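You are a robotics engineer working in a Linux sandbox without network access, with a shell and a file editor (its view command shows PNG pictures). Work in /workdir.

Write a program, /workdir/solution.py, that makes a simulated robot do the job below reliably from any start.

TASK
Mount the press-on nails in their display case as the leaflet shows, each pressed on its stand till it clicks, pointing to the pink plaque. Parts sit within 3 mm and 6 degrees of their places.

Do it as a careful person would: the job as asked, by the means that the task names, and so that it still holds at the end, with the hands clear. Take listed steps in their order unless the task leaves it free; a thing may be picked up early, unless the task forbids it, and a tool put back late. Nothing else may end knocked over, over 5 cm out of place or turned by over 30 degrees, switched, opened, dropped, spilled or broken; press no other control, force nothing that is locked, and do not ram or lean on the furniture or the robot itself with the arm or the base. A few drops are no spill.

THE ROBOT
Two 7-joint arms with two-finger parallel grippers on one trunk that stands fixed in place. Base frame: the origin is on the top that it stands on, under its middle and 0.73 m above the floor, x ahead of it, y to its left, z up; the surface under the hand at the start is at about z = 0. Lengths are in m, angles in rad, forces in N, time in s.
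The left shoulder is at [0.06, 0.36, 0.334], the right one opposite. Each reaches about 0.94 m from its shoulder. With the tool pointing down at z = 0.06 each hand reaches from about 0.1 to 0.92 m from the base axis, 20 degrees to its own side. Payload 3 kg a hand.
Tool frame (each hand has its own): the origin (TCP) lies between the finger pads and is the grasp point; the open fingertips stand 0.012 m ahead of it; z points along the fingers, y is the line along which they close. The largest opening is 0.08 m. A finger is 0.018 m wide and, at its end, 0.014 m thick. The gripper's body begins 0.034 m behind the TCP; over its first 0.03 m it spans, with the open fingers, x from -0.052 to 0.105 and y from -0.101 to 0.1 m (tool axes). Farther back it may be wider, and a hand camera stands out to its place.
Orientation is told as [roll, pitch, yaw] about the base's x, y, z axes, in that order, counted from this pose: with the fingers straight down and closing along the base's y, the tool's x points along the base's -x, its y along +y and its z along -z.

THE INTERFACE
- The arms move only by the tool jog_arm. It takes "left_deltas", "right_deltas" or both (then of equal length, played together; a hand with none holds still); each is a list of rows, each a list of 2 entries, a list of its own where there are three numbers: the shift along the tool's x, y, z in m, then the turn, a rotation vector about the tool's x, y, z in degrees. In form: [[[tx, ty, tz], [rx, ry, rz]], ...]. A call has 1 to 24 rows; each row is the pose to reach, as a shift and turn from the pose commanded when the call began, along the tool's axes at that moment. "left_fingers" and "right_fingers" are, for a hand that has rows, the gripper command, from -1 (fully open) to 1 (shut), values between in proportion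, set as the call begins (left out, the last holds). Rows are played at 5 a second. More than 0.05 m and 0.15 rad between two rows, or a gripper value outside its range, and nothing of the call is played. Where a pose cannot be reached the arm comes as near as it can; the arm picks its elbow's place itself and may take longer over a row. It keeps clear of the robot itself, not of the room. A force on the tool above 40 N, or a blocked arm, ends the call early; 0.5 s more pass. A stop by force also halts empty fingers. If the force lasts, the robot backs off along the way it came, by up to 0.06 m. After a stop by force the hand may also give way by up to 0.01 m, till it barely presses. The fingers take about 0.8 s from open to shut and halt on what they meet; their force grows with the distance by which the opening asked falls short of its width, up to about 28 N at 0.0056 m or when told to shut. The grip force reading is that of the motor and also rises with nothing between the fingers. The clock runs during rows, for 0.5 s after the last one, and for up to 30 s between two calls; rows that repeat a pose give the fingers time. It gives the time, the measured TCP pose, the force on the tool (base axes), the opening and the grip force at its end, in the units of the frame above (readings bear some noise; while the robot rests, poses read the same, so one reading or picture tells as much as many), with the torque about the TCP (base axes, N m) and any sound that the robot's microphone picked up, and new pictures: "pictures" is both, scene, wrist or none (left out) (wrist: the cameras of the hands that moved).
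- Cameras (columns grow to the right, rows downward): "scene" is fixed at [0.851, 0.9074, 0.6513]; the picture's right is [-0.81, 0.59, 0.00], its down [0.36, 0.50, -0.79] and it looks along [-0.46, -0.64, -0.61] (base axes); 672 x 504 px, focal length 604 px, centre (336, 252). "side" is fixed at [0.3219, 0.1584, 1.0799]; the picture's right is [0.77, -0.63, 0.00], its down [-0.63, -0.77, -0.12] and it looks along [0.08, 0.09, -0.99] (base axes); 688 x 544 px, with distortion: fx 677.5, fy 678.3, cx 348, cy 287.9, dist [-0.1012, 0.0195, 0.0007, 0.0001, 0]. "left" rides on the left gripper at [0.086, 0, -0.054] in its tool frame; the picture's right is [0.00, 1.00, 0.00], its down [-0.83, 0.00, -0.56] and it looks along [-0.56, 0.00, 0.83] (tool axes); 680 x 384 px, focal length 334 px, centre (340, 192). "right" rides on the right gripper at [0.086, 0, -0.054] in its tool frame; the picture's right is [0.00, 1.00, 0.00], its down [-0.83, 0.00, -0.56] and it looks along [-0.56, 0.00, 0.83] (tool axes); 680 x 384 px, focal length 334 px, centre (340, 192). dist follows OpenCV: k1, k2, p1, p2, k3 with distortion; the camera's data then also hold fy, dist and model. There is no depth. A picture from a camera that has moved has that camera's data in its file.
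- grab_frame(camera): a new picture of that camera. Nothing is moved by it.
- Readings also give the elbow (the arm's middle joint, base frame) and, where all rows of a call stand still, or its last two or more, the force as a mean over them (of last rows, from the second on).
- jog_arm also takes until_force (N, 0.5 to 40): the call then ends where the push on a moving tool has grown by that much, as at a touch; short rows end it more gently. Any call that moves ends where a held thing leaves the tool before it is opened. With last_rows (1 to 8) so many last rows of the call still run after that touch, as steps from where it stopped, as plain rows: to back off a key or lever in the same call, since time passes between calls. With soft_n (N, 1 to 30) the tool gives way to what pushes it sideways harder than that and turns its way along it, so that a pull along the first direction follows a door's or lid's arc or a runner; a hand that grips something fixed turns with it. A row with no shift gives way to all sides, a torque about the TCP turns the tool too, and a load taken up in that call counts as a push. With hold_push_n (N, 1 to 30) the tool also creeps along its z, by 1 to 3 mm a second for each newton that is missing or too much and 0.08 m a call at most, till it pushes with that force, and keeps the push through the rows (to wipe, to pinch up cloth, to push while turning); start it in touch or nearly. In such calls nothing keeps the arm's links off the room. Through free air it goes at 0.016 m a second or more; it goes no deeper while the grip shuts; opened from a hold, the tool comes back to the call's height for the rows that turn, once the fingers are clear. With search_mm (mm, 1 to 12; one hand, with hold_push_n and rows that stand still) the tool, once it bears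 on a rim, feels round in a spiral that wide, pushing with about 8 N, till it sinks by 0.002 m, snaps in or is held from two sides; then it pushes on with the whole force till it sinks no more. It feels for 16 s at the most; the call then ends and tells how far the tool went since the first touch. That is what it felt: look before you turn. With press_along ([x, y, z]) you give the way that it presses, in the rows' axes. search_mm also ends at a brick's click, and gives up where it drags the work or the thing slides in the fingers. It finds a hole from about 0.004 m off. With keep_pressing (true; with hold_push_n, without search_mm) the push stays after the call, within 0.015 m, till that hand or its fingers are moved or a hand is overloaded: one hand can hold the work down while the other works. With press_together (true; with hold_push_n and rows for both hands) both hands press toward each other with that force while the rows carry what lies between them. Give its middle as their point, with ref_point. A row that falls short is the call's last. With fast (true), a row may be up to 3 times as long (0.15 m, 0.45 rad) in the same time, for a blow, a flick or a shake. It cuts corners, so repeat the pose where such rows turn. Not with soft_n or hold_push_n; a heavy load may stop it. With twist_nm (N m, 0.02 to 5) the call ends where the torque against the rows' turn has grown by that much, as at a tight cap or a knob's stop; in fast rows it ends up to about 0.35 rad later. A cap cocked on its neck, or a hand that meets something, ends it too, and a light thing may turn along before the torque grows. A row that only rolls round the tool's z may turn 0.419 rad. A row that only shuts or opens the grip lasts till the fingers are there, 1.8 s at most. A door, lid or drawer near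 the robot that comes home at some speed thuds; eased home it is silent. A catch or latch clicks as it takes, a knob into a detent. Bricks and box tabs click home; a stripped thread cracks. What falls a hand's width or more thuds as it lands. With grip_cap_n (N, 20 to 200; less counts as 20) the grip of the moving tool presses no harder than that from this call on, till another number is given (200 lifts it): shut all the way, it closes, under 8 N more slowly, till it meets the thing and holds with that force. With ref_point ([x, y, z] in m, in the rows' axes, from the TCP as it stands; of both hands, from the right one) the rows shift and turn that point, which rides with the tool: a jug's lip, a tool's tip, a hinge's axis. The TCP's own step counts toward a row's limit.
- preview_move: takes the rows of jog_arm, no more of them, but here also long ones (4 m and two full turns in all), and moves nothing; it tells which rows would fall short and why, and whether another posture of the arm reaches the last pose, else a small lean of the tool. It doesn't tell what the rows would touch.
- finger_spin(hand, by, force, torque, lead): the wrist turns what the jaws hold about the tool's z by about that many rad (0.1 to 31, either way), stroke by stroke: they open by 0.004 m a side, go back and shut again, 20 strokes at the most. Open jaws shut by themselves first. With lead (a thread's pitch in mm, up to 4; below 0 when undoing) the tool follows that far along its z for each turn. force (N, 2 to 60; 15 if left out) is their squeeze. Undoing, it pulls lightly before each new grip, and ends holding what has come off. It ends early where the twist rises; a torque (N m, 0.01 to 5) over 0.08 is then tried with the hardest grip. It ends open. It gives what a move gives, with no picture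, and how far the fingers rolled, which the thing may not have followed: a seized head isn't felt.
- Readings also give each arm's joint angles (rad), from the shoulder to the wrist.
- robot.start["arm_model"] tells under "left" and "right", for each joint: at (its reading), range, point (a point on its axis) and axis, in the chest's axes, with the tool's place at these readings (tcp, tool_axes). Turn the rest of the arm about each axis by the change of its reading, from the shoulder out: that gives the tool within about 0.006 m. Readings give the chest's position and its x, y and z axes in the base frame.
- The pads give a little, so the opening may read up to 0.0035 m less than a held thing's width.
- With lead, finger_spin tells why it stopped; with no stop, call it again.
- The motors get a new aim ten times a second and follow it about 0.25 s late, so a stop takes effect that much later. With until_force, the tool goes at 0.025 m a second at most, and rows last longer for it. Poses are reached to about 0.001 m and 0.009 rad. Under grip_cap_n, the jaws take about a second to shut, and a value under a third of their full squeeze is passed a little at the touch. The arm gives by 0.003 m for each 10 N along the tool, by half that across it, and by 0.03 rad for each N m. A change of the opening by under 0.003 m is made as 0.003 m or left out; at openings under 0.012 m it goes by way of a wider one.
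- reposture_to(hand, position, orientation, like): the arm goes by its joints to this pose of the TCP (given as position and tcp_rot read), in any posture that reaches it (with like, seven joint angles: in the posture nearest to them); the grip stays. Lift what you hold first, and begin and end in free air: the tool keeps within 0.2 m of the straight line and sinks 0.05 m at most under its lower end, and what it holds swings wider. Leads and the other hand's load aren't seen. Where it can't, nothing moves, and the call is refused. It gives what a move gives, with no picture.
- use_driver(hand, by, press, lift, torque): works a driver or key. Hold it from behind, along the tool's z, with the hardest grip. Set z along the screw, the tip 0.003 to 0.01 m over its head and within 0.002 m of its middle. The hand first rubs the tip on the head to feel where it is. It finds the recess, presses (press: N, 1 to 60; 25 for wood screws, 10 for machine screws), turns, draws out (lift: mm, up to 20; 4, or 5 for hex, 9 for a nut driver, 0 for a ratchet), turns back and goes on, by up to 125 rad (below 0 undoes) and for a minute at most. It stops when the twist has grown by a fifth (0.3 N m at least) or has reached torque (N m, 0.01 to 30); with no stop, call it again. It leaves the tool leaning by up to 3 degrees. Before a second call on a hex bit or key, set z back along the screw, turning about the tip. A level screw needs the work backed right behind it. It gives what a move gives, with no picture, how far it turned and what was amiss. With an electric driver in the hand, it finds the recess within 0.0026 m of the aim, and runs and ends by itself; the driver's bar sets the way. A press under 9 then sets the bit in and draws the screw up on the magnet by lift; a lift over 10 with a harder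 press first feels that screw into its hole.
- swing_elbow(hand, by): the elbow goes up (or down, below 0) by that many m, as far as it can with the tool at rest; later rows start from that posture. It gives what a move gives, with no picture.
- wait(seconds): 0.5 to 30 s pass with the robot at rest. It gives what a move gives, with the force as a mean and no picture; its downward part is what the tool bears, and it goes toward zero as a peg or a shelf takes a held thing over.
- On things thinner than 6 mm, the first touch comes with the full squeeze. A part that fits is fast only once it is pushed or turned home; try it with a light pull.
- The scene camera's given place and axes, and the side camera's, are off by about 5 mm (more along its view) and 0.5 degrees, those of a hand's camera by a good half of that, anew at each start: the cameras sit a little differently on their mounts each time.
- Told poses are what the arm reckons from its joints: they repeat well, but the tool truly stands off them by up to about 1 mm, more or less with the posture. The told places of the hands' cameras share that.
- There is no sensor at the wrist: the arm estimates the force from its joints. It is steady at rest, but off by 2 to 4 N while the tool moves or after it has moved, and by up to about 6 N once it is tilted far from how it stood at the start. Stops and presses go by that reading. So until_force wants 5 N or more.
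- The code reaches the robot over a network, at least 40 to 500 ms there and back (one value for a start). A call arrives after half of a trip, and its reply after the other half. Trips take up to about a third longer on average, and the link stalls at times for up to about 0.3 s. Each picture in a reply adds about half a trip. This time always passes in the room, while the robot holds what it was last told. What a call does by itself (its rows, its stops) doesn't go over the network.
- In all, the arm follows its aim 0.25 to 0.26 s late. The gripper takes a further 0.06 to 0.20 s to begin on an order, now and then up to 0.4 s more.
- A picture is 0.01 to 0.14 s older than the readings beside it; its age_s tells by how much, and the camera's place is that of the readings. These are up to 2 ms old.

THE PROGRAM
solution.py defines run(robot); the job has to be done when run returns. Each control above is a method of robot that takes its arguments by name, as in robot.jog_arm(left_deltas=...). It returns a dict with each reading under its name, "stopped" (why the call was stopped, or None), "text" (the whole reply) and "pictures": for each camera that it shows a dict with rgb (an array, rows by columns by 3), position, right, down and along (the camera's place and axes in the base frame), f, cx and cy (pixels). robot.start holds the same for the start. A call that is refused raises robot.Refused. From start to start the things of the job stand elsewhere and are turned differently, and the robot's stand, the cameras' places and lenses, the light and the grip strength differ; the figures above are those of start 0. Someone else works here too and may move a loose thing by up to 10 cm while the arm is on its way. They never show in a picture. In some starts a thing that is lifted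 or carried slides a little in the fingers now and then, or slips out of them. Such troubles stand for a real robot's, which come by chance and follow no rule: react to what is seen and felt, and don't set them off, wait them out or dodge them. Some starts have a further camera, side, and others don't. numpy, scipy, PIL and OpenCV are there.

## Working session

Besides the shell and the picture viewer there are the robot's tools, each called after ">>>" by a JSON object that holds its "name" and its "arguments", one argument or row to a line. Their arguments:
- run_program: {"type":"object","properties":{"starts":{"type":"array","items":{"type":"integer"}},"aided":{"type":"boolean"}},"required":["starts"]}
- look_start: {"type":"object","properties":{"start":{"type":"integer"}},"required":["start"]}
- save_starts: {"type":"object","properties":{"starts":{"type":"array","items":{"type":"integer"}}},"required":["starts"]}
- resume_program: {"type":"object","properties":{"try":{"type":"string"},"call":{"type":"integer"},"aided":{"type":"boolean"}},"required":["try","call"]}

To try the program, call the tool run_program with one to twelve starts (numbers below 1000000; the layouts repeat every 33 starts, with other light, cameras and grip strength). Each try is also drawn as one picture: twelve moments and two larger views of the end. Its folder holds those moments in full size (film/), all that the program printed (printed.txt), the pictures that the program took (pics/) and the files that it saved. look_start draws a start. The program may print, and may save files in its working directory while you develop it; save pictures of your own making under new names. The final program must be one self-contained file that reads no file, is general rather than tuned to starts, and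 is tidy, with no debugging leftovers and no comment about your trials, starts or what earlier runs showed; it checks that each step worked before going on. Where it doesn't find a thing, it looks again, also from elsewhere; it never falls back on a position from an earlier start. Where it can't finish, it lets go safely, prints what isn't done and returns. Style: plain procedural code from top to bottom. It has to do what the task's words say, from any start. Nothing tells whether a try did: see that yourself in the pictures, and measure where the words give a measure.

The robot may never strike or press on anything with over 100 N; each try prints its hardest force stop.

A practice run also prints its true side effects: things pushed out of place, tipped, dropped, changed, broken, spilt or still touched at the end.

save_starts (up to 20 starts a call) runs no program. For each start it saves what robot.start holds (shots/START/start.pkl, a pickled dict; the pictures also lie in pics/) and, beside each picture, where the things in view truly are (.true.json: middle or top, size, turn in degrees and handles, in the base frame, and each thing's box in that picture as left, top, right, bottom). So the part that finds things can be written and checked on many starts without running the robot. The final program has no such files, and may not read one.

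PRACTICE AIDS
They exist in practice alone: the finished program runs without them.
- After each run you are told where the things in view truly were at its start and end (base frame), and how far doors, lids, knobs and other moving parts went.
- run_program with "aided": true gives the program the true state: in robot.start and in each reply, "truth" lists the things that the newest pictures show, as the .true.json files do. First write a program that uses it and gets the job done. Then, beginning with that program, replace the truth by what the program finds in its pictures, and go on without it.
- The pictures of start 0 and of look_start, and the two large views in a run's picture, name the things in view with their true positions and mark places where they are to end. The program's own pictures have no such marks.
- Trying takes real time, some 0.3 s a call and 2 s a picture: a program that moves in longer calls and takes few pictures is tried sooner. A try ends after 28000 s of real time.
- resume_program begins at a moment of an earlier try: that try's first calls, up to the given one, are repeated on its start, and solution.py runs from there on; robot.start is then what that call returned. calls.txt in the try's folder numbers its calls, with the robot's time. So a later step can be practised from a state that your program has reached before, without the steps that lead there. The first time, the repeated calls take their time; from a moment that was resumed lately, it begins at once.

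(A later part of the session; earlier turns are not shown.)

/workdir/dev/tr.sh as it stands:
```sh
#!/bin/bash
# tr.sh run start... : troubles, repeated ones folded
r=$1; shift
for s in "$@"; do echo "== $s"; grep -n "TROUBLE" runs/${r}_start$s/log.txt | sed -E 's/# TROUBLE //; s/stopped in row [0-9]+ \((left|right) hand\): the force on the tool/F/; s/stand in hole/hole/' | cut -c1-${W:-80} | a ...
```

```bash
cd /workdir && wc -l src/*.py && W=70 M=1800 dev/tr.sh 054 524 530 521 | head -150
```

```text
  204 src/a_arm.py
  160 src/b_things.py
  330 src/c_plan.py
  192 src/d_move.py
  250 src/e_see.py
  347 src/f_find.py
  491 src/g_job.py
 1974 total
== 524
602:purple nail the purple isn't in its place | 631:purple nail the purple isn't where it was | 669:purple nail can't find the purple | 700:purple nail the purple is out of reach | 744:purple nail can't find the purple | 782:purple nail the purple is out of reach | 820:purple nail the purple isn't where it was | 858:purple nail can't find the purple 
== 530
245:hole 4 the stand 0 slipped out of the fingers | 425:hole 5 the stand 4 slipped out of the fingers | 448:hole 5 the stand 4 is out of reach  x22
== 521
401:hole 5 the stand 2 doesn't go in x2 | 545:red nail the red slipped out of the fingers x3 | 1147:blue nail the blue doesn't go in x2 | 1168:blue nail the blue slipped out of the fingers | 1401:white nail the white isn't in its place | 1681:green nail the green isn't in its place 
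```

```bash
cd /workdir && cat dev/tr.sh dev/ev.sh dev/ln.sh && ls | head -30
```

```text
#!/bin/bash
# tr.sh run start... : troubles, repeated ones folded
r=$1; shift
for s in "$@"; do echo "== $s"; grep -n "TROUBLE" runs/${r}_start$s/log.txt | sed -E 's/# TROUBLE //; s/stopped in row [0-9]+ \((left|right) hand\): the force on the tool/F/; s/stand in hole/hole/' | cut -c1-${W:-80} | awk -F: '{k=$0; sub(/^[0-9]+:/,"",k); if(k==p){n++}else{if(NR>1)printf "%s%s | ",q,(n>1?" x"n:""); q=$0;p=k;n=1}} END{if(NR)print q,(n>1?" x"n:"")}' | cut -c1-${M:-900}; done
#!/bin/bash
# ev.sh run from to : events between two log lines
grep -n -E "^# (plan|make|found|hand over|meeting|TROUBLE|carry cost inf|after grip${X:+|$X})" runs/$1/log.txt | awk -F: -v a=$2 -v b=$3 '$1>=a && $1<=b' | sed -E 's/:# / /; s/after grip \[[^]]*\]/grip/; s/true tilt/T/; s/agreement //; s/ mm / /; s/ deg//' | cut -c1-${W:-110} | head -${4:-30}
#!/bin/bash
# ln.sh run from to : compact log lines
sed -n "$2,$3p" runs/$1/log.txt | grep -v -E "^# (fits|guesses)${V:+|$V}" | sed -E "s/'(left|right)_//g; s/jog_arm/jog/; s/reposture_to/rep/; s/; the commanded pose.*//; s/, /,/g; s/'like': \[[^]]*\]//; s/'position': \[[^]]*\],//; s/ w ([0-9.]+) \[[^]]*\]/ w \1/; s/'?deltas': //; s/,\[[^]]*\]\]\)/)/; s/ -> [0-9.]+//; s/agreement //; s/true tilt/T/; s/ mm / /; s/ deg//; s/stopped in row [0-9]+ \([a-z ]*\): the force on the tool/F/; s/changed by as much as was asked//; s/'until_force'/uf/; s/ \[\]$//" | cut -c1-${W:-150}
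dev
old
pics
runs
shots
solution.py
src
start0
```

```bash
cd /workdir && cat src/g_job.py
```

```text
# ---------------------------------------------------------------- handling things

def close_on(plan):
    """Shut the fingers and give the opening asked; on a nail no further than needed, lest they ride up on it."""
    name, hand = plan["name"], plan["hand"]
    least = END_GRIP if by_ends(name, plan["hold"]) else width_across(name) - 0.007 if name in NAILS else 0
    stepwise = name in NAILS and plan["manner"] is rough_holds
    for asked in [*np.arange(width_of(hand) - 0.011, least + 0.003, -0.0035)] * stepwise + [least]:
        set_fingers(hand, asked)
        if width_of(hand) > asked + 0.0012:
            break
    return asked


def grip(plan):
    """Close the fingers on a thing as planned; tells whether it lay where the plan has it."""
    name, hand, hold, things = plan["name"], plan["hand"], plan["hold"], state["things"]
    log("plan", name, hand, "cost %.1f" % plan["cost"], "lean %.2f" % math.asin((plan["pose"] @ hold)[2, 0]))
    things[name] = plan["pose"]
    state["fumbles"][name] += 1
    learn_camera(hand)
    travel(hand, plan["joints"])
    set_fingers(hand, plan["opening"])
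    views = [look(hand)]
    tool = confirm(name, views) @ hold
    if difference(tool, plan["pose"] @ hold) > 0.015:
        return False
    move(hand, at(z=0.06) @ tool, at(z=0.035 if name in (*STANDS, "cover") else 0.02) @ tool, until_force=12)
    pose = confirm(name, views + [look(hand)])
    if difference(pose @ hold, tool) > 0.008:
        return False
    tool = pose @ hold
    if name in NAILS and is_upright(pose) and not is_perched(pose) and not by_ends(name, hold):
        move(hand, at(z=0.008) @ tool, step=0.005, until_force=12)
        if not touch_down(hand, 0.018):
            raise Trouble(f"there is nothing under the {name}")
    else:
        move(hand, at(z=0.015) @ tool, tool, step=0.005, until_force=12)
        if name in NAILS:
            home_in(hand, tool, 0.0008, 0.00025 if is_perched(pose) else 0.001)
    log("before grip", between(tool_of(hand), tool))
    plan["asked"] = close_on(plan)
    expected = 0.03 if by_ends(name, hold) else width_across(name)
    log("after grip", between(tool_of(hand), tool), width_of(hand), "asked", plan["asked"], plan["manner"].__name__)
    misfit = plan["manner"] is holds and not -0.0045 < width_of(hand) - expected < 0.002
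    if misfit or width_of(hand) < plan["asked"] + 0.0012:
        set_fingers(hand, plan["opening"])
        forget(name)
        raise Trouble(f"the fingers didn't get the {name}")
    state["fumbles"][name] = 0
    return True


def pick(plan, tries=0):
    """Take a thing up, for so many tries at its place in the base; tells whether it is in the hand."""
    name, hand, things = plan["name"], plan["hand"], state["things"]
    if not grip(plan):
        return False
    hold = inverse(things[name]) @ tool_of(hand)
    hold = hold @ at(y=inverse(hold)[1, 3])
    state["held"] = {"hand": hand, "name": name, "opening": plan["opening"], "hold": hold, "as taken": hold,
                     "rest": things[name], "tries": tries, "asked": plan["asked"], "width": width_of(hand)}
    aim = state["aim"][hand]
    move(hand, at(z=0.012) @ aim, step=0.004)
    jog(hand, HOVER @ aim)
    return True


def carry(goals):
    """Bring the held thing above the handiest of some goals, and give that goal."""
    held = state["held"]
    planes = obstacles(held["name"], goals[0], state["things"])
    _, joints, goal = cheapest(held["hand"], goals, held["hold"], planes, held["opening"] - 0.002)
    log("carry cost %.1f" % _)
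    if joints is None:
        held["tries"] = 0
        raise Trouble(f"the place for the {held['name']} is out of reach")
    travel(held["hand"], joints)
    return goal


def let_go(hand):
    state["held"] = None
    set_fingers(hand, min(width_of(hand) + 0.008, 0.08))
    move(hand, at(z=0.02) @ state["aim"][hand], step=0.005)
    jog(hand, at(z=0.07) @ state["aim"][hand])


def table_goals(name, posture, turns=12):
    """Poses in which a thing can be left on the table in some posture."""
    return [goal for spot in free_spots(name, 0.14 if name == "cover" else 0.07)
            for goal in turned(spot @ grounded(name, posture), turns)]


def set_down(goals=None):
    """Leave the held thing on the table, as it was taken if no goals are given, and look at it anew."""
    held = state["held"]
    hand, name = held["hand"], held["name"]
    goal = carry(goals or table_goals(name, held["rest"]))
    move(hand, at(z=0.05) @ goal @ held["hold"], until_force=12)
    if not touch_down(hand, 0.028):
        touch_down(hand, 0.03)
    state["things"][name] = goal
    state["held"] = None
    forget(name)
    let_go(hand)


def hand_over():
    """Pass the held nail to the other hand, which takes it from its top side."""
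    held = state["held"]
    hand, other, name = held["hand"], OTHER[held["hand"]], held["name"]
    giving, waiting, ends = plan_meeting(hand, name, held["hold"])
    set_fingers(other, END_OPENING)
    travel(hand, giving)
    follow_route(other, waiting)
    check_hold(look(hand))
    tool = state["things"][name] @ ends
    try:
        move(other, tool @ at(z=-0.03), tool, step=0.01, until_force=12)
        set_fingers(other, END_GRIP)
        log("hand over", between(tool_of(other), tool), width_of(other))
        if not END_GRIP + 0.0007 < width_of(other) < 0.03:
            raise Trouble(f"the {other} hand didn't get the {name} nail")
        state["held"] = dict(held, hand=other, hold=ends, opening=END_OPENING, rest=np.eye(4),
                             asked=END_GRIP, width=width_of(other))
    finally:
        empty = OTHER[state["held"]["hand"]] if state["held"] else other
        set_fingers(empty, width_of(empty) + 0.012)
        jog(empty, state["aim"][empty] @ at(z=-0.09))


def drag(plan):
    """Move a lying thing along with the fingertips, set on it or behind it."""
    name, hand = plan["name"], plan["hand"]
    log("plan", plan["manner"].__name__, name, hand, "cost %.1f" % plan["cost"], "lean %.2f" % math.asin((plan["pose"] @ plan["hold"])[2, 0]))
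    learn_camera(hand)
    travel(hand, plan["joints"])
    set_fingers(hand, 0.05)
    tool = at(*(confirm(name, [look(hand)]) - plan["pose"])[:2, 3]) @ plan["pose"] @ plan["hold"]
    shift = plan["goal"] @ inverse(plan["pose"])
    forget(name)
    set_fingers(hand, plan["opening"])
    move(hand, at(z=0.05) @ tool, at(z=0.008) @ tool, until_force=12)
    if plan["manner"] is shoves:
        move(hand, tool, step=0.002, until_force=6)
        jog(hand, shift @ tool, step=0.004, until_force=6)
    elif touch_down(hand, 0.014, 5) and tool_of(hand)[2, 3] < tool[2, 3] + 0.003:
        jog(hand, shift @ state["aim"][hand], step=0.004, hold_push_n=6, press_along=(-tool[2, :3]).tolist())
    state["last seen"][name] = at(*(tool_of(hand) - tool)[:2, 3]) @ plan["pose"]
    jog(hand, at(z=0.02) @ state["aim"][hand], step=0.005)


def fetch(name):
    """Get a thing out of a tight spot; one that has fallen is dragged, pushed or gripped anyhow, by turns."""
    things, state["fumbles"][name] = state["things"], 0
    manners = [rough_holds, shoves] if has_fallen(name) else [holds]
    if name in STANDS and is_upright(things[name]):
        del manners[1:]
    elif name in NAILS and things[name][2, 3] < 0.008:
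        manners.insert(0, rubs)
    state["fetches"][name] += 1
    for manner in np.roll(manners, 1 - state["fetches"][name]):
        goals = ways_out(name) if manner is rubs else table_goals(name, things[name])
        plan = plan_transfer(name, goals, things, manner=manner)
        if plan["cost"] > 12 and make_way(name, goals, plan["cost"], manner):
            return
        if plan["cost"] < np.inf:
            if manner in (rubs, shoves):
                drag(plan)
            elif pick(plan):
                set_down()
            return
    doubt(name)
    raise Trouble(f"the {name} is out of reach")


def take(plan, goals, tries):
    """Pick a thing up as planned or, if that is awkward, do what makes it easier; tells whether it is in the hand."""
    if plan["cost"] > (5 if tries else 9) and make_way(plan["name"], goals, plan["cost"]):
        return False
    if plan["cost"] == np.inf:
        fetch(plan["name"])
        return False
    return pick(plan, tries)


def set_upright(name):
    """Turn a fallen nail over between the hands, or raise a fallen stand so far that it tips onto its foot."""
    goals = table_goals(name, at(pitch=0.42) if name in STANDS else state["things"][name])
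    if not take(plan_transfer(name, goals, state["things"]), goals, 0):
        return
    if name in NAILS:
        hand_over()
    set_down(goals if name in STANDS else None)


def slide(plan):
    """Slide the base or the rack over the table."""
    name, hand = plan["name"], plan["hand"]
    if not grip(plan):
        return
    change, before, start = plan["goal"] @ inverse(state["things"][name]), tool_of(hand), state["aim"][hand]
    end = pose_from((*(change @ start)[:2, 3], start[2, 3]), turn(2, yaw_of(change)) @ start[:3, :3])
    jog(hand, end, step=max(0.007, apart(start, end) / 22), until_force=15)
    state["things"].update(moved_to(name, tool_of(hand) @ inverse(before) @ state["things"][name]))
    let_go(hand)


def make_way(name, goals, cost, manner=holds):
    """Move the cover, the rack or the thing itself, if that makes its way to the goals easier; tells whether it did."""
    things, best, limit, changes = state["things"], None, min(cost, 30), []
    if name in NAILS and is_on_rib(things[name]) and free_ribs():
        changes.append(("rack", small_shifts("rack")))
    if name != "cover" and plan_transfer(name, goals, without(things, "cover"), limit - 1, manner)["cost"] < limit:
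        changes.append(("cover", table_goals("cover", things["cover"])))
    if manner is holds:
        changes.append((name, table_goals(name, things[name], 1 if len(alike(name, things[name])) > 2 else 6)))
    for mover, poses in changes:
        handling, weight = 3 if mover in NAILS else 1, 1 if mover == name else 1 / 3
        for pose in poses:
            after = plan_transfer(name, goals, moved_to(mover, pose), limit - handling, manner)["cost"] + handling
            if after < limit:
                plan = plan_transfer(mover, alike(mover, pose), things, (limit - after) / weight)
                if plan["cost"] < np.inf:
                    best, limit = plan, after + weight * plan["cost"]
    log("make way", name, "%.1f -> %.1f" % (cost, limit), best and best["name"])
    if best and best["name"] == "rack":
        slide(best)
    elif best and pick(best):
        set_down(alike(best["name"], best["goal"]))
    return best is not None


def arrange_base():
    """Slide the empty base a little if that makes its holes much easier to reach; further only if it has to be."""
    def toil(base, limit):
        things = {**without(state["things"], "cover", *STANDS), "base": base}
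        things.update({name: base @ seat(index) for index, name in enumerate(STANDS)})
        total = 0
        for name in ("red", "green", "blue", "purple", "white"):
            goal = base @ place_of(name)
            planes = obstacles(name, goal, things)
            place_only = min(extra + reach(hand, goal @ hold, planes, opening - 0.002)[0]
                             for extra, hold, opening in holds(name, goal, planes) for hand in SIDE)
            total += min(plan_transfer(name, [goal], things, 7)["cost"], 7 + min(place_only, 20))
            total += min(plan_transfer(name, [goal], {**things, name: goal}, 10, touches)["cost"], 10)
            if total > limit:
                break
        return total

    things = state["things"]
    best, limit = None, toil(things["base"], np.inf) - 5
    log("base awkwardness %.1f" % (limit + 5))
    for distance, bearable in ((0.04, 12), (0.09, 65)):
        for pose in small_shifts("base", distance) if limit > bearable else []:
            after = toil(pose, limit)
            if after < limit:
                plan = plan_transfer("base", [pose], things, 3 * (limit - after))
                if plan["cost"] < np.inf:
                    best, limit = plan, after + plan["cost"] / 3
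    log("base then %.1f" % limit, best is not None)
    if best:
        slide(best)
    state["base arranged"] = not best or difference(things["base"], best["goal"]) < 0.01


# ---------------------------------------------------------------- the job

def line_up(name, place):
    """Bring the held part just above its place; gives the place and the tool's pose for it."""
    held, things = state["held"], state["things"]
    hand = held["hand"]
    goal = carry(alike(name, things["base"] @ place))
    place, planned = inverse(things["base"]) @ goal, goal @ held["hold"]
    views = [look(hand)]
    check_hold(views[0])
    tool = confirm("base", views) @ place @ held["hold"]
    if difference(tool, planned) > 0.02:
        raise Trouble("the base or the hold isn't as planned")
    move(hand, at(z=0.07) @ tool, at(z=0.058 if name == "cover" else 0.025) @ tool, until_force=12)
    views.append(look(hand))
    check_hold(views[1])
    tool = confirm("base", views) @ place @ held["hold"]
    if name == "cover":
        move(hand, at(z=0.055) @ tool, at(z=0.016) @ tool, step=0.005, until_force=8)
    move(hand, at(z=0.017) @ tool, at(z=0.0105) @ tool, step=0.004, until_force=8)
    home_in(hand, at(z=0.0105) @ tool, 0.0004, 0.0004)
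    return place, tool


def sink_in(hand, tool):
    """Lower the held part till it rests in its place; where it lands on an edge, try a little aside."""
    name, above = state["held"]["name"], state["aim"][hand]
    shifts = sorted(itertools.product(range(-4, 5), (-1, 0, 1)), key=lambda shift: math.hypot(0.6 * shift[0], shift[1]))
    for shift in shifts[:19 if name == "cover" else 11 if name in STANDS or name in state["clicked"] else 1]:
        if any(shift):
            aside = at(*turn(2, yaw_of(tool)) @ (*shift, 0) * 0.001) @ above
            move(hand, above, at(z=0.003) @ aside, aside, step=0.003)
        touch_down(hand, 0.0145, 5)
        log("lowered", shift, between(tool_of(hand), tool))
        if tool_of(hand)[2, 3] < tool[2, 3] + 0.0032:
            return
    state["held"]["tries"] -= 1
    raise Trouble(f"the {name} doesn't go in")


def settle_cover(hand):
    """One end of the cover may still ride on the lining, so ease it along both ways and let it sink each time."""
    middle, lengthwise = at(z=0.001) @ state["aim"][hand], state["things"]["base"][:3, 0]
    state["held"] = None
    for shift in (0.0045, -0.0045):
        set_fingers(hand, width_across("cover") + 0.006)
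        set_fingers(hand, 0)
        jog(hand, at(z=0.001) @ state["aim"][hand], at(*shift * lengthwise) @ middle, step=0.002, until_force=15)


def install(name, place):
    """Put the held part in its place."""
    hand = state["held"]["hand"]
    place, tool = line_up(name, place)
    sink_in(hand, tool)
    state["placed"][name] = place
    if name == "cover":
        settle_cover(hand)
    let_go(hand)
    review(hand, name)


def review(hand, name):
    """Look at the base and at the part that was just set in it."""
    note("base", state["things"]["base"])
    views = [look(hand)]
    confirm("base", views)
    check_placed(name, views)


def press_on(name):
    """Press a nail onto its stand with the shut fingertips, harder and harder, till it clicks."""
    things = state["things"]
    plan = plan_transfer(name, [things[name]], things, manner=touches)
    if plan["cost"] > 12 and make_way(name, [things[name]], plan["cost"], touches):
        return
    if plan["cost"] == np.inf:
        raise Trouble(f"the {name} nail is out of reach")
    hand = plan["hand"]
    log("press plan", name, hand, "cost %.1f" % plan["cost"], "lean %.2f" % math.asin(plan["hold"][2, 0]), "yaw %.0f" % math.degrees(yaw_of(plan["hold"])))
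    learn_camera(hand)
    travel(hand, plan["joints"])
    set_fingers(hand, plan["opening"])
    tool = confirm("base", [look(hand)]) @ place_of(name) @ plan["hold"]
    move(hand, at(z=0.05) @ tool, at(z=0.01) @ tool, until_force=8)
    home_in(hand, at(z=0.01) @ tool, 0.0006, 0.0008)
    touch_down(hand, 0.014, 5)
    touching = aim = state["aim"][hand]
    while name not in state["clicked"] and aim[2, 3] > touching[2, 3] - 0.025:
        aim = at(*0.8 * (touching - tool_of(hand))[:2, 3], -0.0022) @ aim
        reply = jog(hand, aim)
        log("press", between(tool_of(hand), tool), state["reading"][hand + "_wrist_force"], name in state["clicked"])
        gave_way = (tool_of(hand) @ inverse(plan["hold"]))[2, 3] < ON_STAND - 0.004
        if gave_way or reply["stopped"] or reply[hand + "_wrist_force"][2] >= 31:
            break
    jog(hand, touching, at(z=0.01) @ touching, step=0.004)
    jog(hand, HOVER @ touching)
    set_fingers(hand, 0.03)
    review(hand, name)
    if name not in state["clicked"]:
        del state["placed"][name]
        raise Trouble(f"the {name} nail didn't click")
    state["inspected"] &= name != NAILS[-1]


def straighten(name):
    """Turn a nail that sits crooked on its stand, without lifting it."""
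    plan = plan_transfer(name, [state["things"]["base"] @ place_of(name)], state["things"])
    state["turns"][name] += 1
    log("straighten", name, "%.1f" % plan["cost"])
    if plan["cost"] < np.inf:
        slide(plan)
    state["placed"][name], state["inspected"] = place_of(name), False


def steps_left():
    """The leaflet's steps that aren't done: what each is called, the parts that would do, and their place."""
    loose = [name for name in STANDS if name not in state["placed"]]
    mounted = state["clicked"] & set(state["placed"])
    steps = [(f"stand in hole {index + 1}", loose, seat(index)) for index in range(5) if stand_in(index) is None]
    steps += [(f"{name} nail", [name], place_of(name)) for name in NAILS if name not in mounted]
    return steps if "cover" in state["placed"] else steps + [("cover", ["cover"], place_of("cover"))]


def work_on(names, place):
    """Do the next thing that brings one of these parts to a place in the base."""
    things, held = state["things"], state["held"]
    goals = alike(names[0], things["base"] @ place)
    if held:
        if held["name"] in names and held["tries"] > 0:
            install(held["name"], place)
        else:
            set_down()
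        return
    if names[0] in state["placed"]:
        press_on(names[0])
        return
    shift, twist = np.linalg.norm(between(goals[0], things[names[0]]).reshape(2, 3), axis=1)
    if names[0] in NAILS and shift < 0.004 and twist < 0.6 and state["turns"][names[0]] < 4:
        straighten(names[0])
        return
    fallen = [name for name in names if not is_upright(things[name]) or has_fallen(name) and state["fumbles"][name] > 2]
    names = [name for name in names if name not in fallen]
    if fallen and (not names or state["setbacks"] < 5 or things[fallen[0]][2, 3] > 0.023):
        (fetch if state["fumbles"][fallen[0]] > 2 else set_upright)(fallen[0])
        return
    plan = {"cost": np.inf, "name": names[0]}
    for name in sorted(names, key=lambda name: apart(things[name], goals[0])):
        plan = min(plan, plan_transfer(name, goals, things, plan["cost"] - 0.5), key=lambda option: option["cost"])
    take(plan, goals, 3)


def back_off():
    """Bring the hands up into free air."""
    for hand in SIDE:
        rise(hand, 0.16 if is_held("cover") else 0.12)


def begin(robot):
    """The hands start over the work, so the wall is on the side away from them."""
    side = 1 if robot.start["left_position"][1] + robot.start["right_position"][1] > 0 else -1
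    state.update({"robot": robot, "reading": dict(robot.start), "near": "left" if side > 0 else "right",
                  "along": np.array([1, side, 0]) / math.sqrt(2), "inward": np.array([1, -side, 0]) / math.sqrt(2),
                  "things": {}, "last seen": {}, "home": {}, "placed": {}, "held": None, "clicked": set(),
                  "ribs": {}, "base arranged": False, "inspected": True, "rng": np.random.default_rng(0),
                  "mistaken": [], "failed": [], "setbacks": 0,
                  **{kind: collections.Counter() for kind in ("fumbles", "fetches", "turns", "askew")},
                  "mount": {hand: CAMERA for hand in SIDE}, "calibrated": set(),
                  "table tint": {hand: np.float32([0.22, 0.03, 4.8]) for hand in SIDE}})
    state["aim"] = {hand: tool_of(hand) for hand in SIDE}


def finish():
    """Leave the hands empty and clear of everything."""
    try:
        back_off()
        if state["held"]:
            set_down()
    except (Trouble, state["robot"].Refused) as trouble:
        print(trouble)
    if state["held"]:
        hand = state["held"]["hand"]
        state["held"] = None
        for _ in range(int(tool_of(hand)[2, 3] / 0.03) + 1):
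            if jog(hand, at(z=-0.03) @ state["aim"][hand], step=0.002, until_force=6)["stopped"]:
                break
        set_fingers(hand, min(width_of(hand) + 0.008, 0.08))
    for hand in SIDE:
        rise(hand, 0.2)


def run(robot):
    begin(robot)
    for hand in SIDE:
        rise(hand, 0.34)
    effort = {}
    while steps_left():
        step, names, place = steps_left()[0]
        if step not in effort:
            state["setbacks"] = 0
        effort[step] = effort.get(step, 0) + 1
        if effort[step] > 70:
            break
        try:
            back_off()
            find_missing()
            if not state["base arranged"]:
                arrange_base()
            elif state["placed"] and not state["inspected"] and not state["held"]:
                inspect_base()
            else:
                work_on(names, place)
        except (Trouble, robot.Refused) as trouble:
            print(f"{step}: {trouble}")
            log("TROUBLE", step, trouble)
            state["setbacks"] += 1
            if state["held"]:
                state["held"]["tries"] -= 1
            effort[step] += 16 if str(trouble).startswith("can't find") else 1
    finish()
    if steps_left():
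        print("Not done: " + ", ".join(step for step, _, _ in steps_left()))
```

```bash
cd /workdir && W=190 dev/ln.sh 054_start524 545 640 | head -100
```

```text
276 picture 65 right
# in hand purple 0.41 0.46 moved [-0.1 -0.1 -0.5 -1.3 0.0 0.0] | err 0.3 0.0 0.4 yaw 0 tilt 1 T 2
# askew? 0.53 tilt 0.04 width change 0.00
# confirm base 0.66 moved [0.1 -0.2 0.1 0.0 0.1 0.1] | err 0.7 1.9 7.1 yaw 0 tilt 0 T 0
277 jog r {(5,[[0.0,0.0001,0.0143]),uf: 8} [0.4808,0.2265,0.0701] [0.004,0.017,-2.075] F [-0.6,-0.9,1.6] w 0.0126
278 jog r {(11,[[-0.0003,-0.0,0.0145]),uf: 5} [0.4813,0.2275,0.0603] [0.004,0.017,-2.077] F [0.4,0.9,1.7] w 0.0126 ["F 
# lowered (0,0) [-1.3 -0.0 0.3 0.1 0.0 -0.2]
279 jog r {(2,[[0.0,0.0,0.0]),fingers': 0.485} [0.4807,0.2271,0.0604] [0.004,0.017,-2.077] F [0.0,1.5,2.0] w 0.0207
280 jog r {(5,[[0.0003,0.0001,-0.02])} [0.4808,0.2267,0.0806] [0.004,0.017,-2.077] F [-0.6,1.0,0.7] w 0.0207
281 jog r {(5,[[0.0012,0.0003,-0.07])} [0.4813,0.2265,0.1506] [0.004,0.017,-2.077] F [0.4,0.6,0.8] w 0.0207
282 picture 66 right
# confirm base 0.74 moved [0.1 -0.0 0.1 -0.0 0.0 -0.2] | err 0.8 1.8 7.2 yaw 0 tilt 0 T 0
# placed purple 0.74 [-0.2 0.9 -0.0 -0.0 -0.0 -1.1] | err -0.6 -1.0 -0.4 yaw 0 tilt 0 T 0
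# press plan purple left cost 0.0 lean -0.00 yaw -90
283 rep r {} [0.251,0.1623,0.1432] [0.103,-0.351,-2.804] F [0.8,1.8,0.8] w 0.0207
284 rep r {} [0.3243,-0.3202,0.3305] [0.004,0.003,0.749] F [-0.7,1.6,1.9] w 0.0207
285 rep l {} [0.4807,0.225,0.1646] [-0.003,-0.005,-2.077] F [-0.2,0.0,-0.2] w 0.03
286 jog l {(2,[[0.0,0.0,0.0]),fingers': 1.0} [0.4808,0.2253,0.1646] [-0.003,-0.005,-2.075] F [-0.4,-0.1,-0.1] w 0.0
287 picture 67 left
# confirm base 0.76 moved [0.1 -0.3 -0.2 0.0 0.0 0.1] | err 0.8 1.5 7.0 yaw 0 tilt 0 T 0
288 jog l {(6,[[0.0001,0.0003,0.0802]),uf: 8} [0.4804,0.2256,0.0843] [-0.003,-0.005,-2.075] F [0.7,-0.7,1.0] w 0.0
289 jog l {(11,[[0.0,0.0,0.014]),uf: 5} [0.4814,0.225,0.0746] [-0.003,-0.005,-2.075] F [0.6,-1.1,2.3] w 0.0 ["F 
290 jog l {(2,[[0.0,0.0,0.0022])} [0.4817,0.225,0.0744] [-0.003,-0.005,-2.075] F [0.6,-0.9,5.6] w 0.0
# press [-0.3 -1.4 -0.2 -0.0 0.1 -0.2] [0.6,-0.9,5.6] False
291 jog l {(2,[[-0.0001,-0.0002,0.0022])} [0.4821,0.2257,0.0739] [-0.002,-0.004,-2.075] F [-0.1,-0.8,9.6] w 0.0
# press [-1.1 -1.4 -0.7 0.1 0.0 -0.2] [-0.1,-0.8,9.6] False
292 jog l {(2,[[-0.0007,-0.0002,0.0022])} [0.4821,0.2246,0.0723] [-0.002,-0.004,-2.075] F [-0.7,1.0,12.7] w 0.0
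# press [-0.2 -1.9 -2.3 0.1 0.0 -0.2] [-0.7,1.0,12.7] False
293 jog l {(2,[[0.0,-0.0006,0.0022])} [0.4819,0.2249,0.0721] [0.002,-0.003,-2.075] F [-1.5,0.2,17.1] w 0.0
# press [-0.3 -1.6 -2.5 0.3 -0.0 -0.2] [-1.5,0.2,17.1] False
294 jog l {(2,[[-0.0001,-0.0004,0.0022])} [0.4819,0.2246,0.072] [0.003,-0.003,-2.075] F [-1.4,0.3,21.5] w 0.0
# press [-0.1 -1.7 -2.6 0.3 -0.0 -0.2] [-1.4,0.3,21.5] False
295 jog l {(2,[[0.0001,-0.0005,0.0022])} [0.4822,0.2247,0.0719] [0.005,-0.004,-2.077] F [-1.8,0.1,26.8] w 0.0
# press [-0.3 -1.9 -2.7 0.5 0.0 -0.3] [-1.8,0.1,26.8] False
296 jog l {(2,[[-0.0001,-0.0007,0.0022])} [0.4825,0.2247,0.0718] [0.007,-0.003,-2.077] F [-2.5,0.3,31.9] w 0.0
# press [-0.5 -2.2 -2.8 0.6 -0.0 -0.3] [-2.5,0.3,31.9] False
297 jog l {(8,[[0.0009,0.0026,-0.0254])} [0.4811,0.2253,0.084] [-0.003,-0.005,-2.075] F [0.0,-1.1,-0.1] w 0.0
298 jog l {(6,[[-0.0004,-0.0002,-0.08])} [0.4815,0.2251,0.1644] [-0.003,-0.005,-2.075] F [0.4,0.1,-1.1] w 0.0
299 jog l {(2,[[0.0,0.0,0.0]),fingers': 0.25} [0.4816,0.2251,0.1643] [-0.003,-0.005,-2.075] F [0.4,0.2,-1.1] w 0.03
300 picture 68 left
# confirm base 0.63 moved [-0.1 0.0 0.0 0.0 0.0 0.0] | err 0.7 1.6 7.1 yaw 0 tilt 0 T 0
# placed purple 0.00 [-1.3 0.4 -0.0 -0.0 0.0 -0.3] | err 0.3 -8.2 24.4 yaw -30 tilt 0 T 68
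301 jog l {(2,[[0.0,0.0,0.0]),fingers': -1.0} [0.4816,0.2251,0.1643] [-0.003,-0.005,-2.075] F [0.4,0.1,-1.1] w 0.0801
302 rep l {} [0.4337,0.2111,0.1626] [0.0,-0.201,0.272] F [0.9,-1.1,-0.1] w 0.0801
303 picture 69 left
304 rep l {} [0.4655,0.2694,0.1624] [-0.003,-0.202,-1.269] F [0.5,-0.5,-0.8] w 0.0801
305 picture 70 left
# confirm base 0.62 moved [-0.5 -1.1 -1.0 -0.0 -0.0 -0.1] | err -0.3 0.9 6.1 yaw 0 tilt 0 T 0
# placed purple 0.01 [-0.3 0.5 0.0 -0.0 0.0 0.2] | err -0.7 -8.9 23.4 yaw -30 tilt 0 T 68
# TROUBLE purple nail the purple isn't in its place
306 rep l {} [0.521,0.2257,0.2073] [-0.003,0.592,-1.574] F [-1.8,0.6,0.5] w 0.0801
307 picture 71 left
308 rep l {} [0.4557,0.146,0.2075] [0.003,0.588,-1.044] F [-2.3,0.5,0.6] w 0.0801
309 picture 72 left
# found purple | err -0.3 -0.2 -10.0 yaw -135 tilt 0 T 68
310 rep l {} [0.5025,0.2455,0.1967] [-0.002,0.588,-1.045] F [-1.0,0.5,0.3] w 0.0801
311 picture 73 left
312 rep l {} [0.4286,0.1712,0.1965] [0.003,0.588,-1.046] F [-1.7,0.7,0.2] w 0.0801
313 picture 74 left
# confirm base 0.66 moved [0.4 -0.1 0.2 -0.0 -0.1 0.0] | err -0.1 0.7 6.3 yaw 0 tilt 0 T 0
# placed red 0.85 [-0.5 0.2 0.0 0.0 -0.0 -0.5] | err -0.4 -0.2 -0.0 yaw 1 tilt 0 T 0
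# placed blue 0.77 [-0.3 0.0 0.0 0.0 -0.0 -1.0] | err -0.1 -0.5 -0.1 yaw 0 tilt 0 T 0
# placed white 0.45 [0.1 0.4 0.0 -0.0 -0.0 -1.8] | err -0.8 0.2 -0.2 yaw 0 tilt 0 T 0
# placed stand 3 0.53 [0.2 -0.7 0.0 -0.0 -0.0 -0.0] | err -0.7 0.4 0.7 yaw 0 tilt 0 T 0
# placed stand 4 0.67 [0.6 0.1 -0.0 -0.0 -0.0 0.0] | err -0.4 0.2 0.7 yaw 0 tilt 0 T 0
# make way purple 6.8 None
# plan purple right cost 6.8 lean -0.15
314 rep l {} [0.4499,0.2697,0.1414] [-0.239,0.552,-1.128] F [-2.1,-0.5,0.2] w 0.0801
315 rep l {} [0.1921,0.8381,0.2896] [-0.009,0.007,0.497] F [1.4,-0.5,-0.1] w 0.0801
316 rep r {} [0.3434,0.1507,0.2973] [0.112,-0.13,2.389] F [0.2,0.2,0.9] w 0.0207
317 rep r {} [0.4791,0.2321,0.126] [0.004,-0.153,2.384] F [-0.6,1.3,0.9] w 0.0207
318 jog r {(2,[[0.0,0.0,0.0]),fingers': 0.428} [0.4789,0.232,0.1252] [0.002,-0.153,2.384] F [-0.6,1.4,0.8] w 0.0235
319 picture 75 right
# confirm purple 0.08 moved [0.8 -0.6 0.0 0.0 0.0 0.7] | err -1.3 -0.4 -10.0 yaw -134 tilt 0 T 68
# TROUBLE purple nail the purple isn't where it was
320 rep r {} [0.3624,0.0806,0.2731] [0.089,0.14,2.053] F [-0.5,1.5,1.1] w 0.0235
321 rep r {} [0.3244,-0.3199,0.3313] [0.005,0.002,0.75] F [-0.5,0.6,1.5] w 0.0235
322 rep l {} [0.5208,0.234,0.2074] [0.004,0.59,-1.572] F [-0.4,1.4,1.1] w 0.0801
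323 picture 76 left
324 rep l {} [0.4159,0.1544,0.2074] [0.003,0.591,-2.092] F [-0.4,1.8,0.3] w 0.0801
325 picture 77 left
326 rep l {} [0.4513,0.4961,0.3466] [0.0,0.59,-1.047] F [-0.8,0.8,0.0] w 0.0801
```

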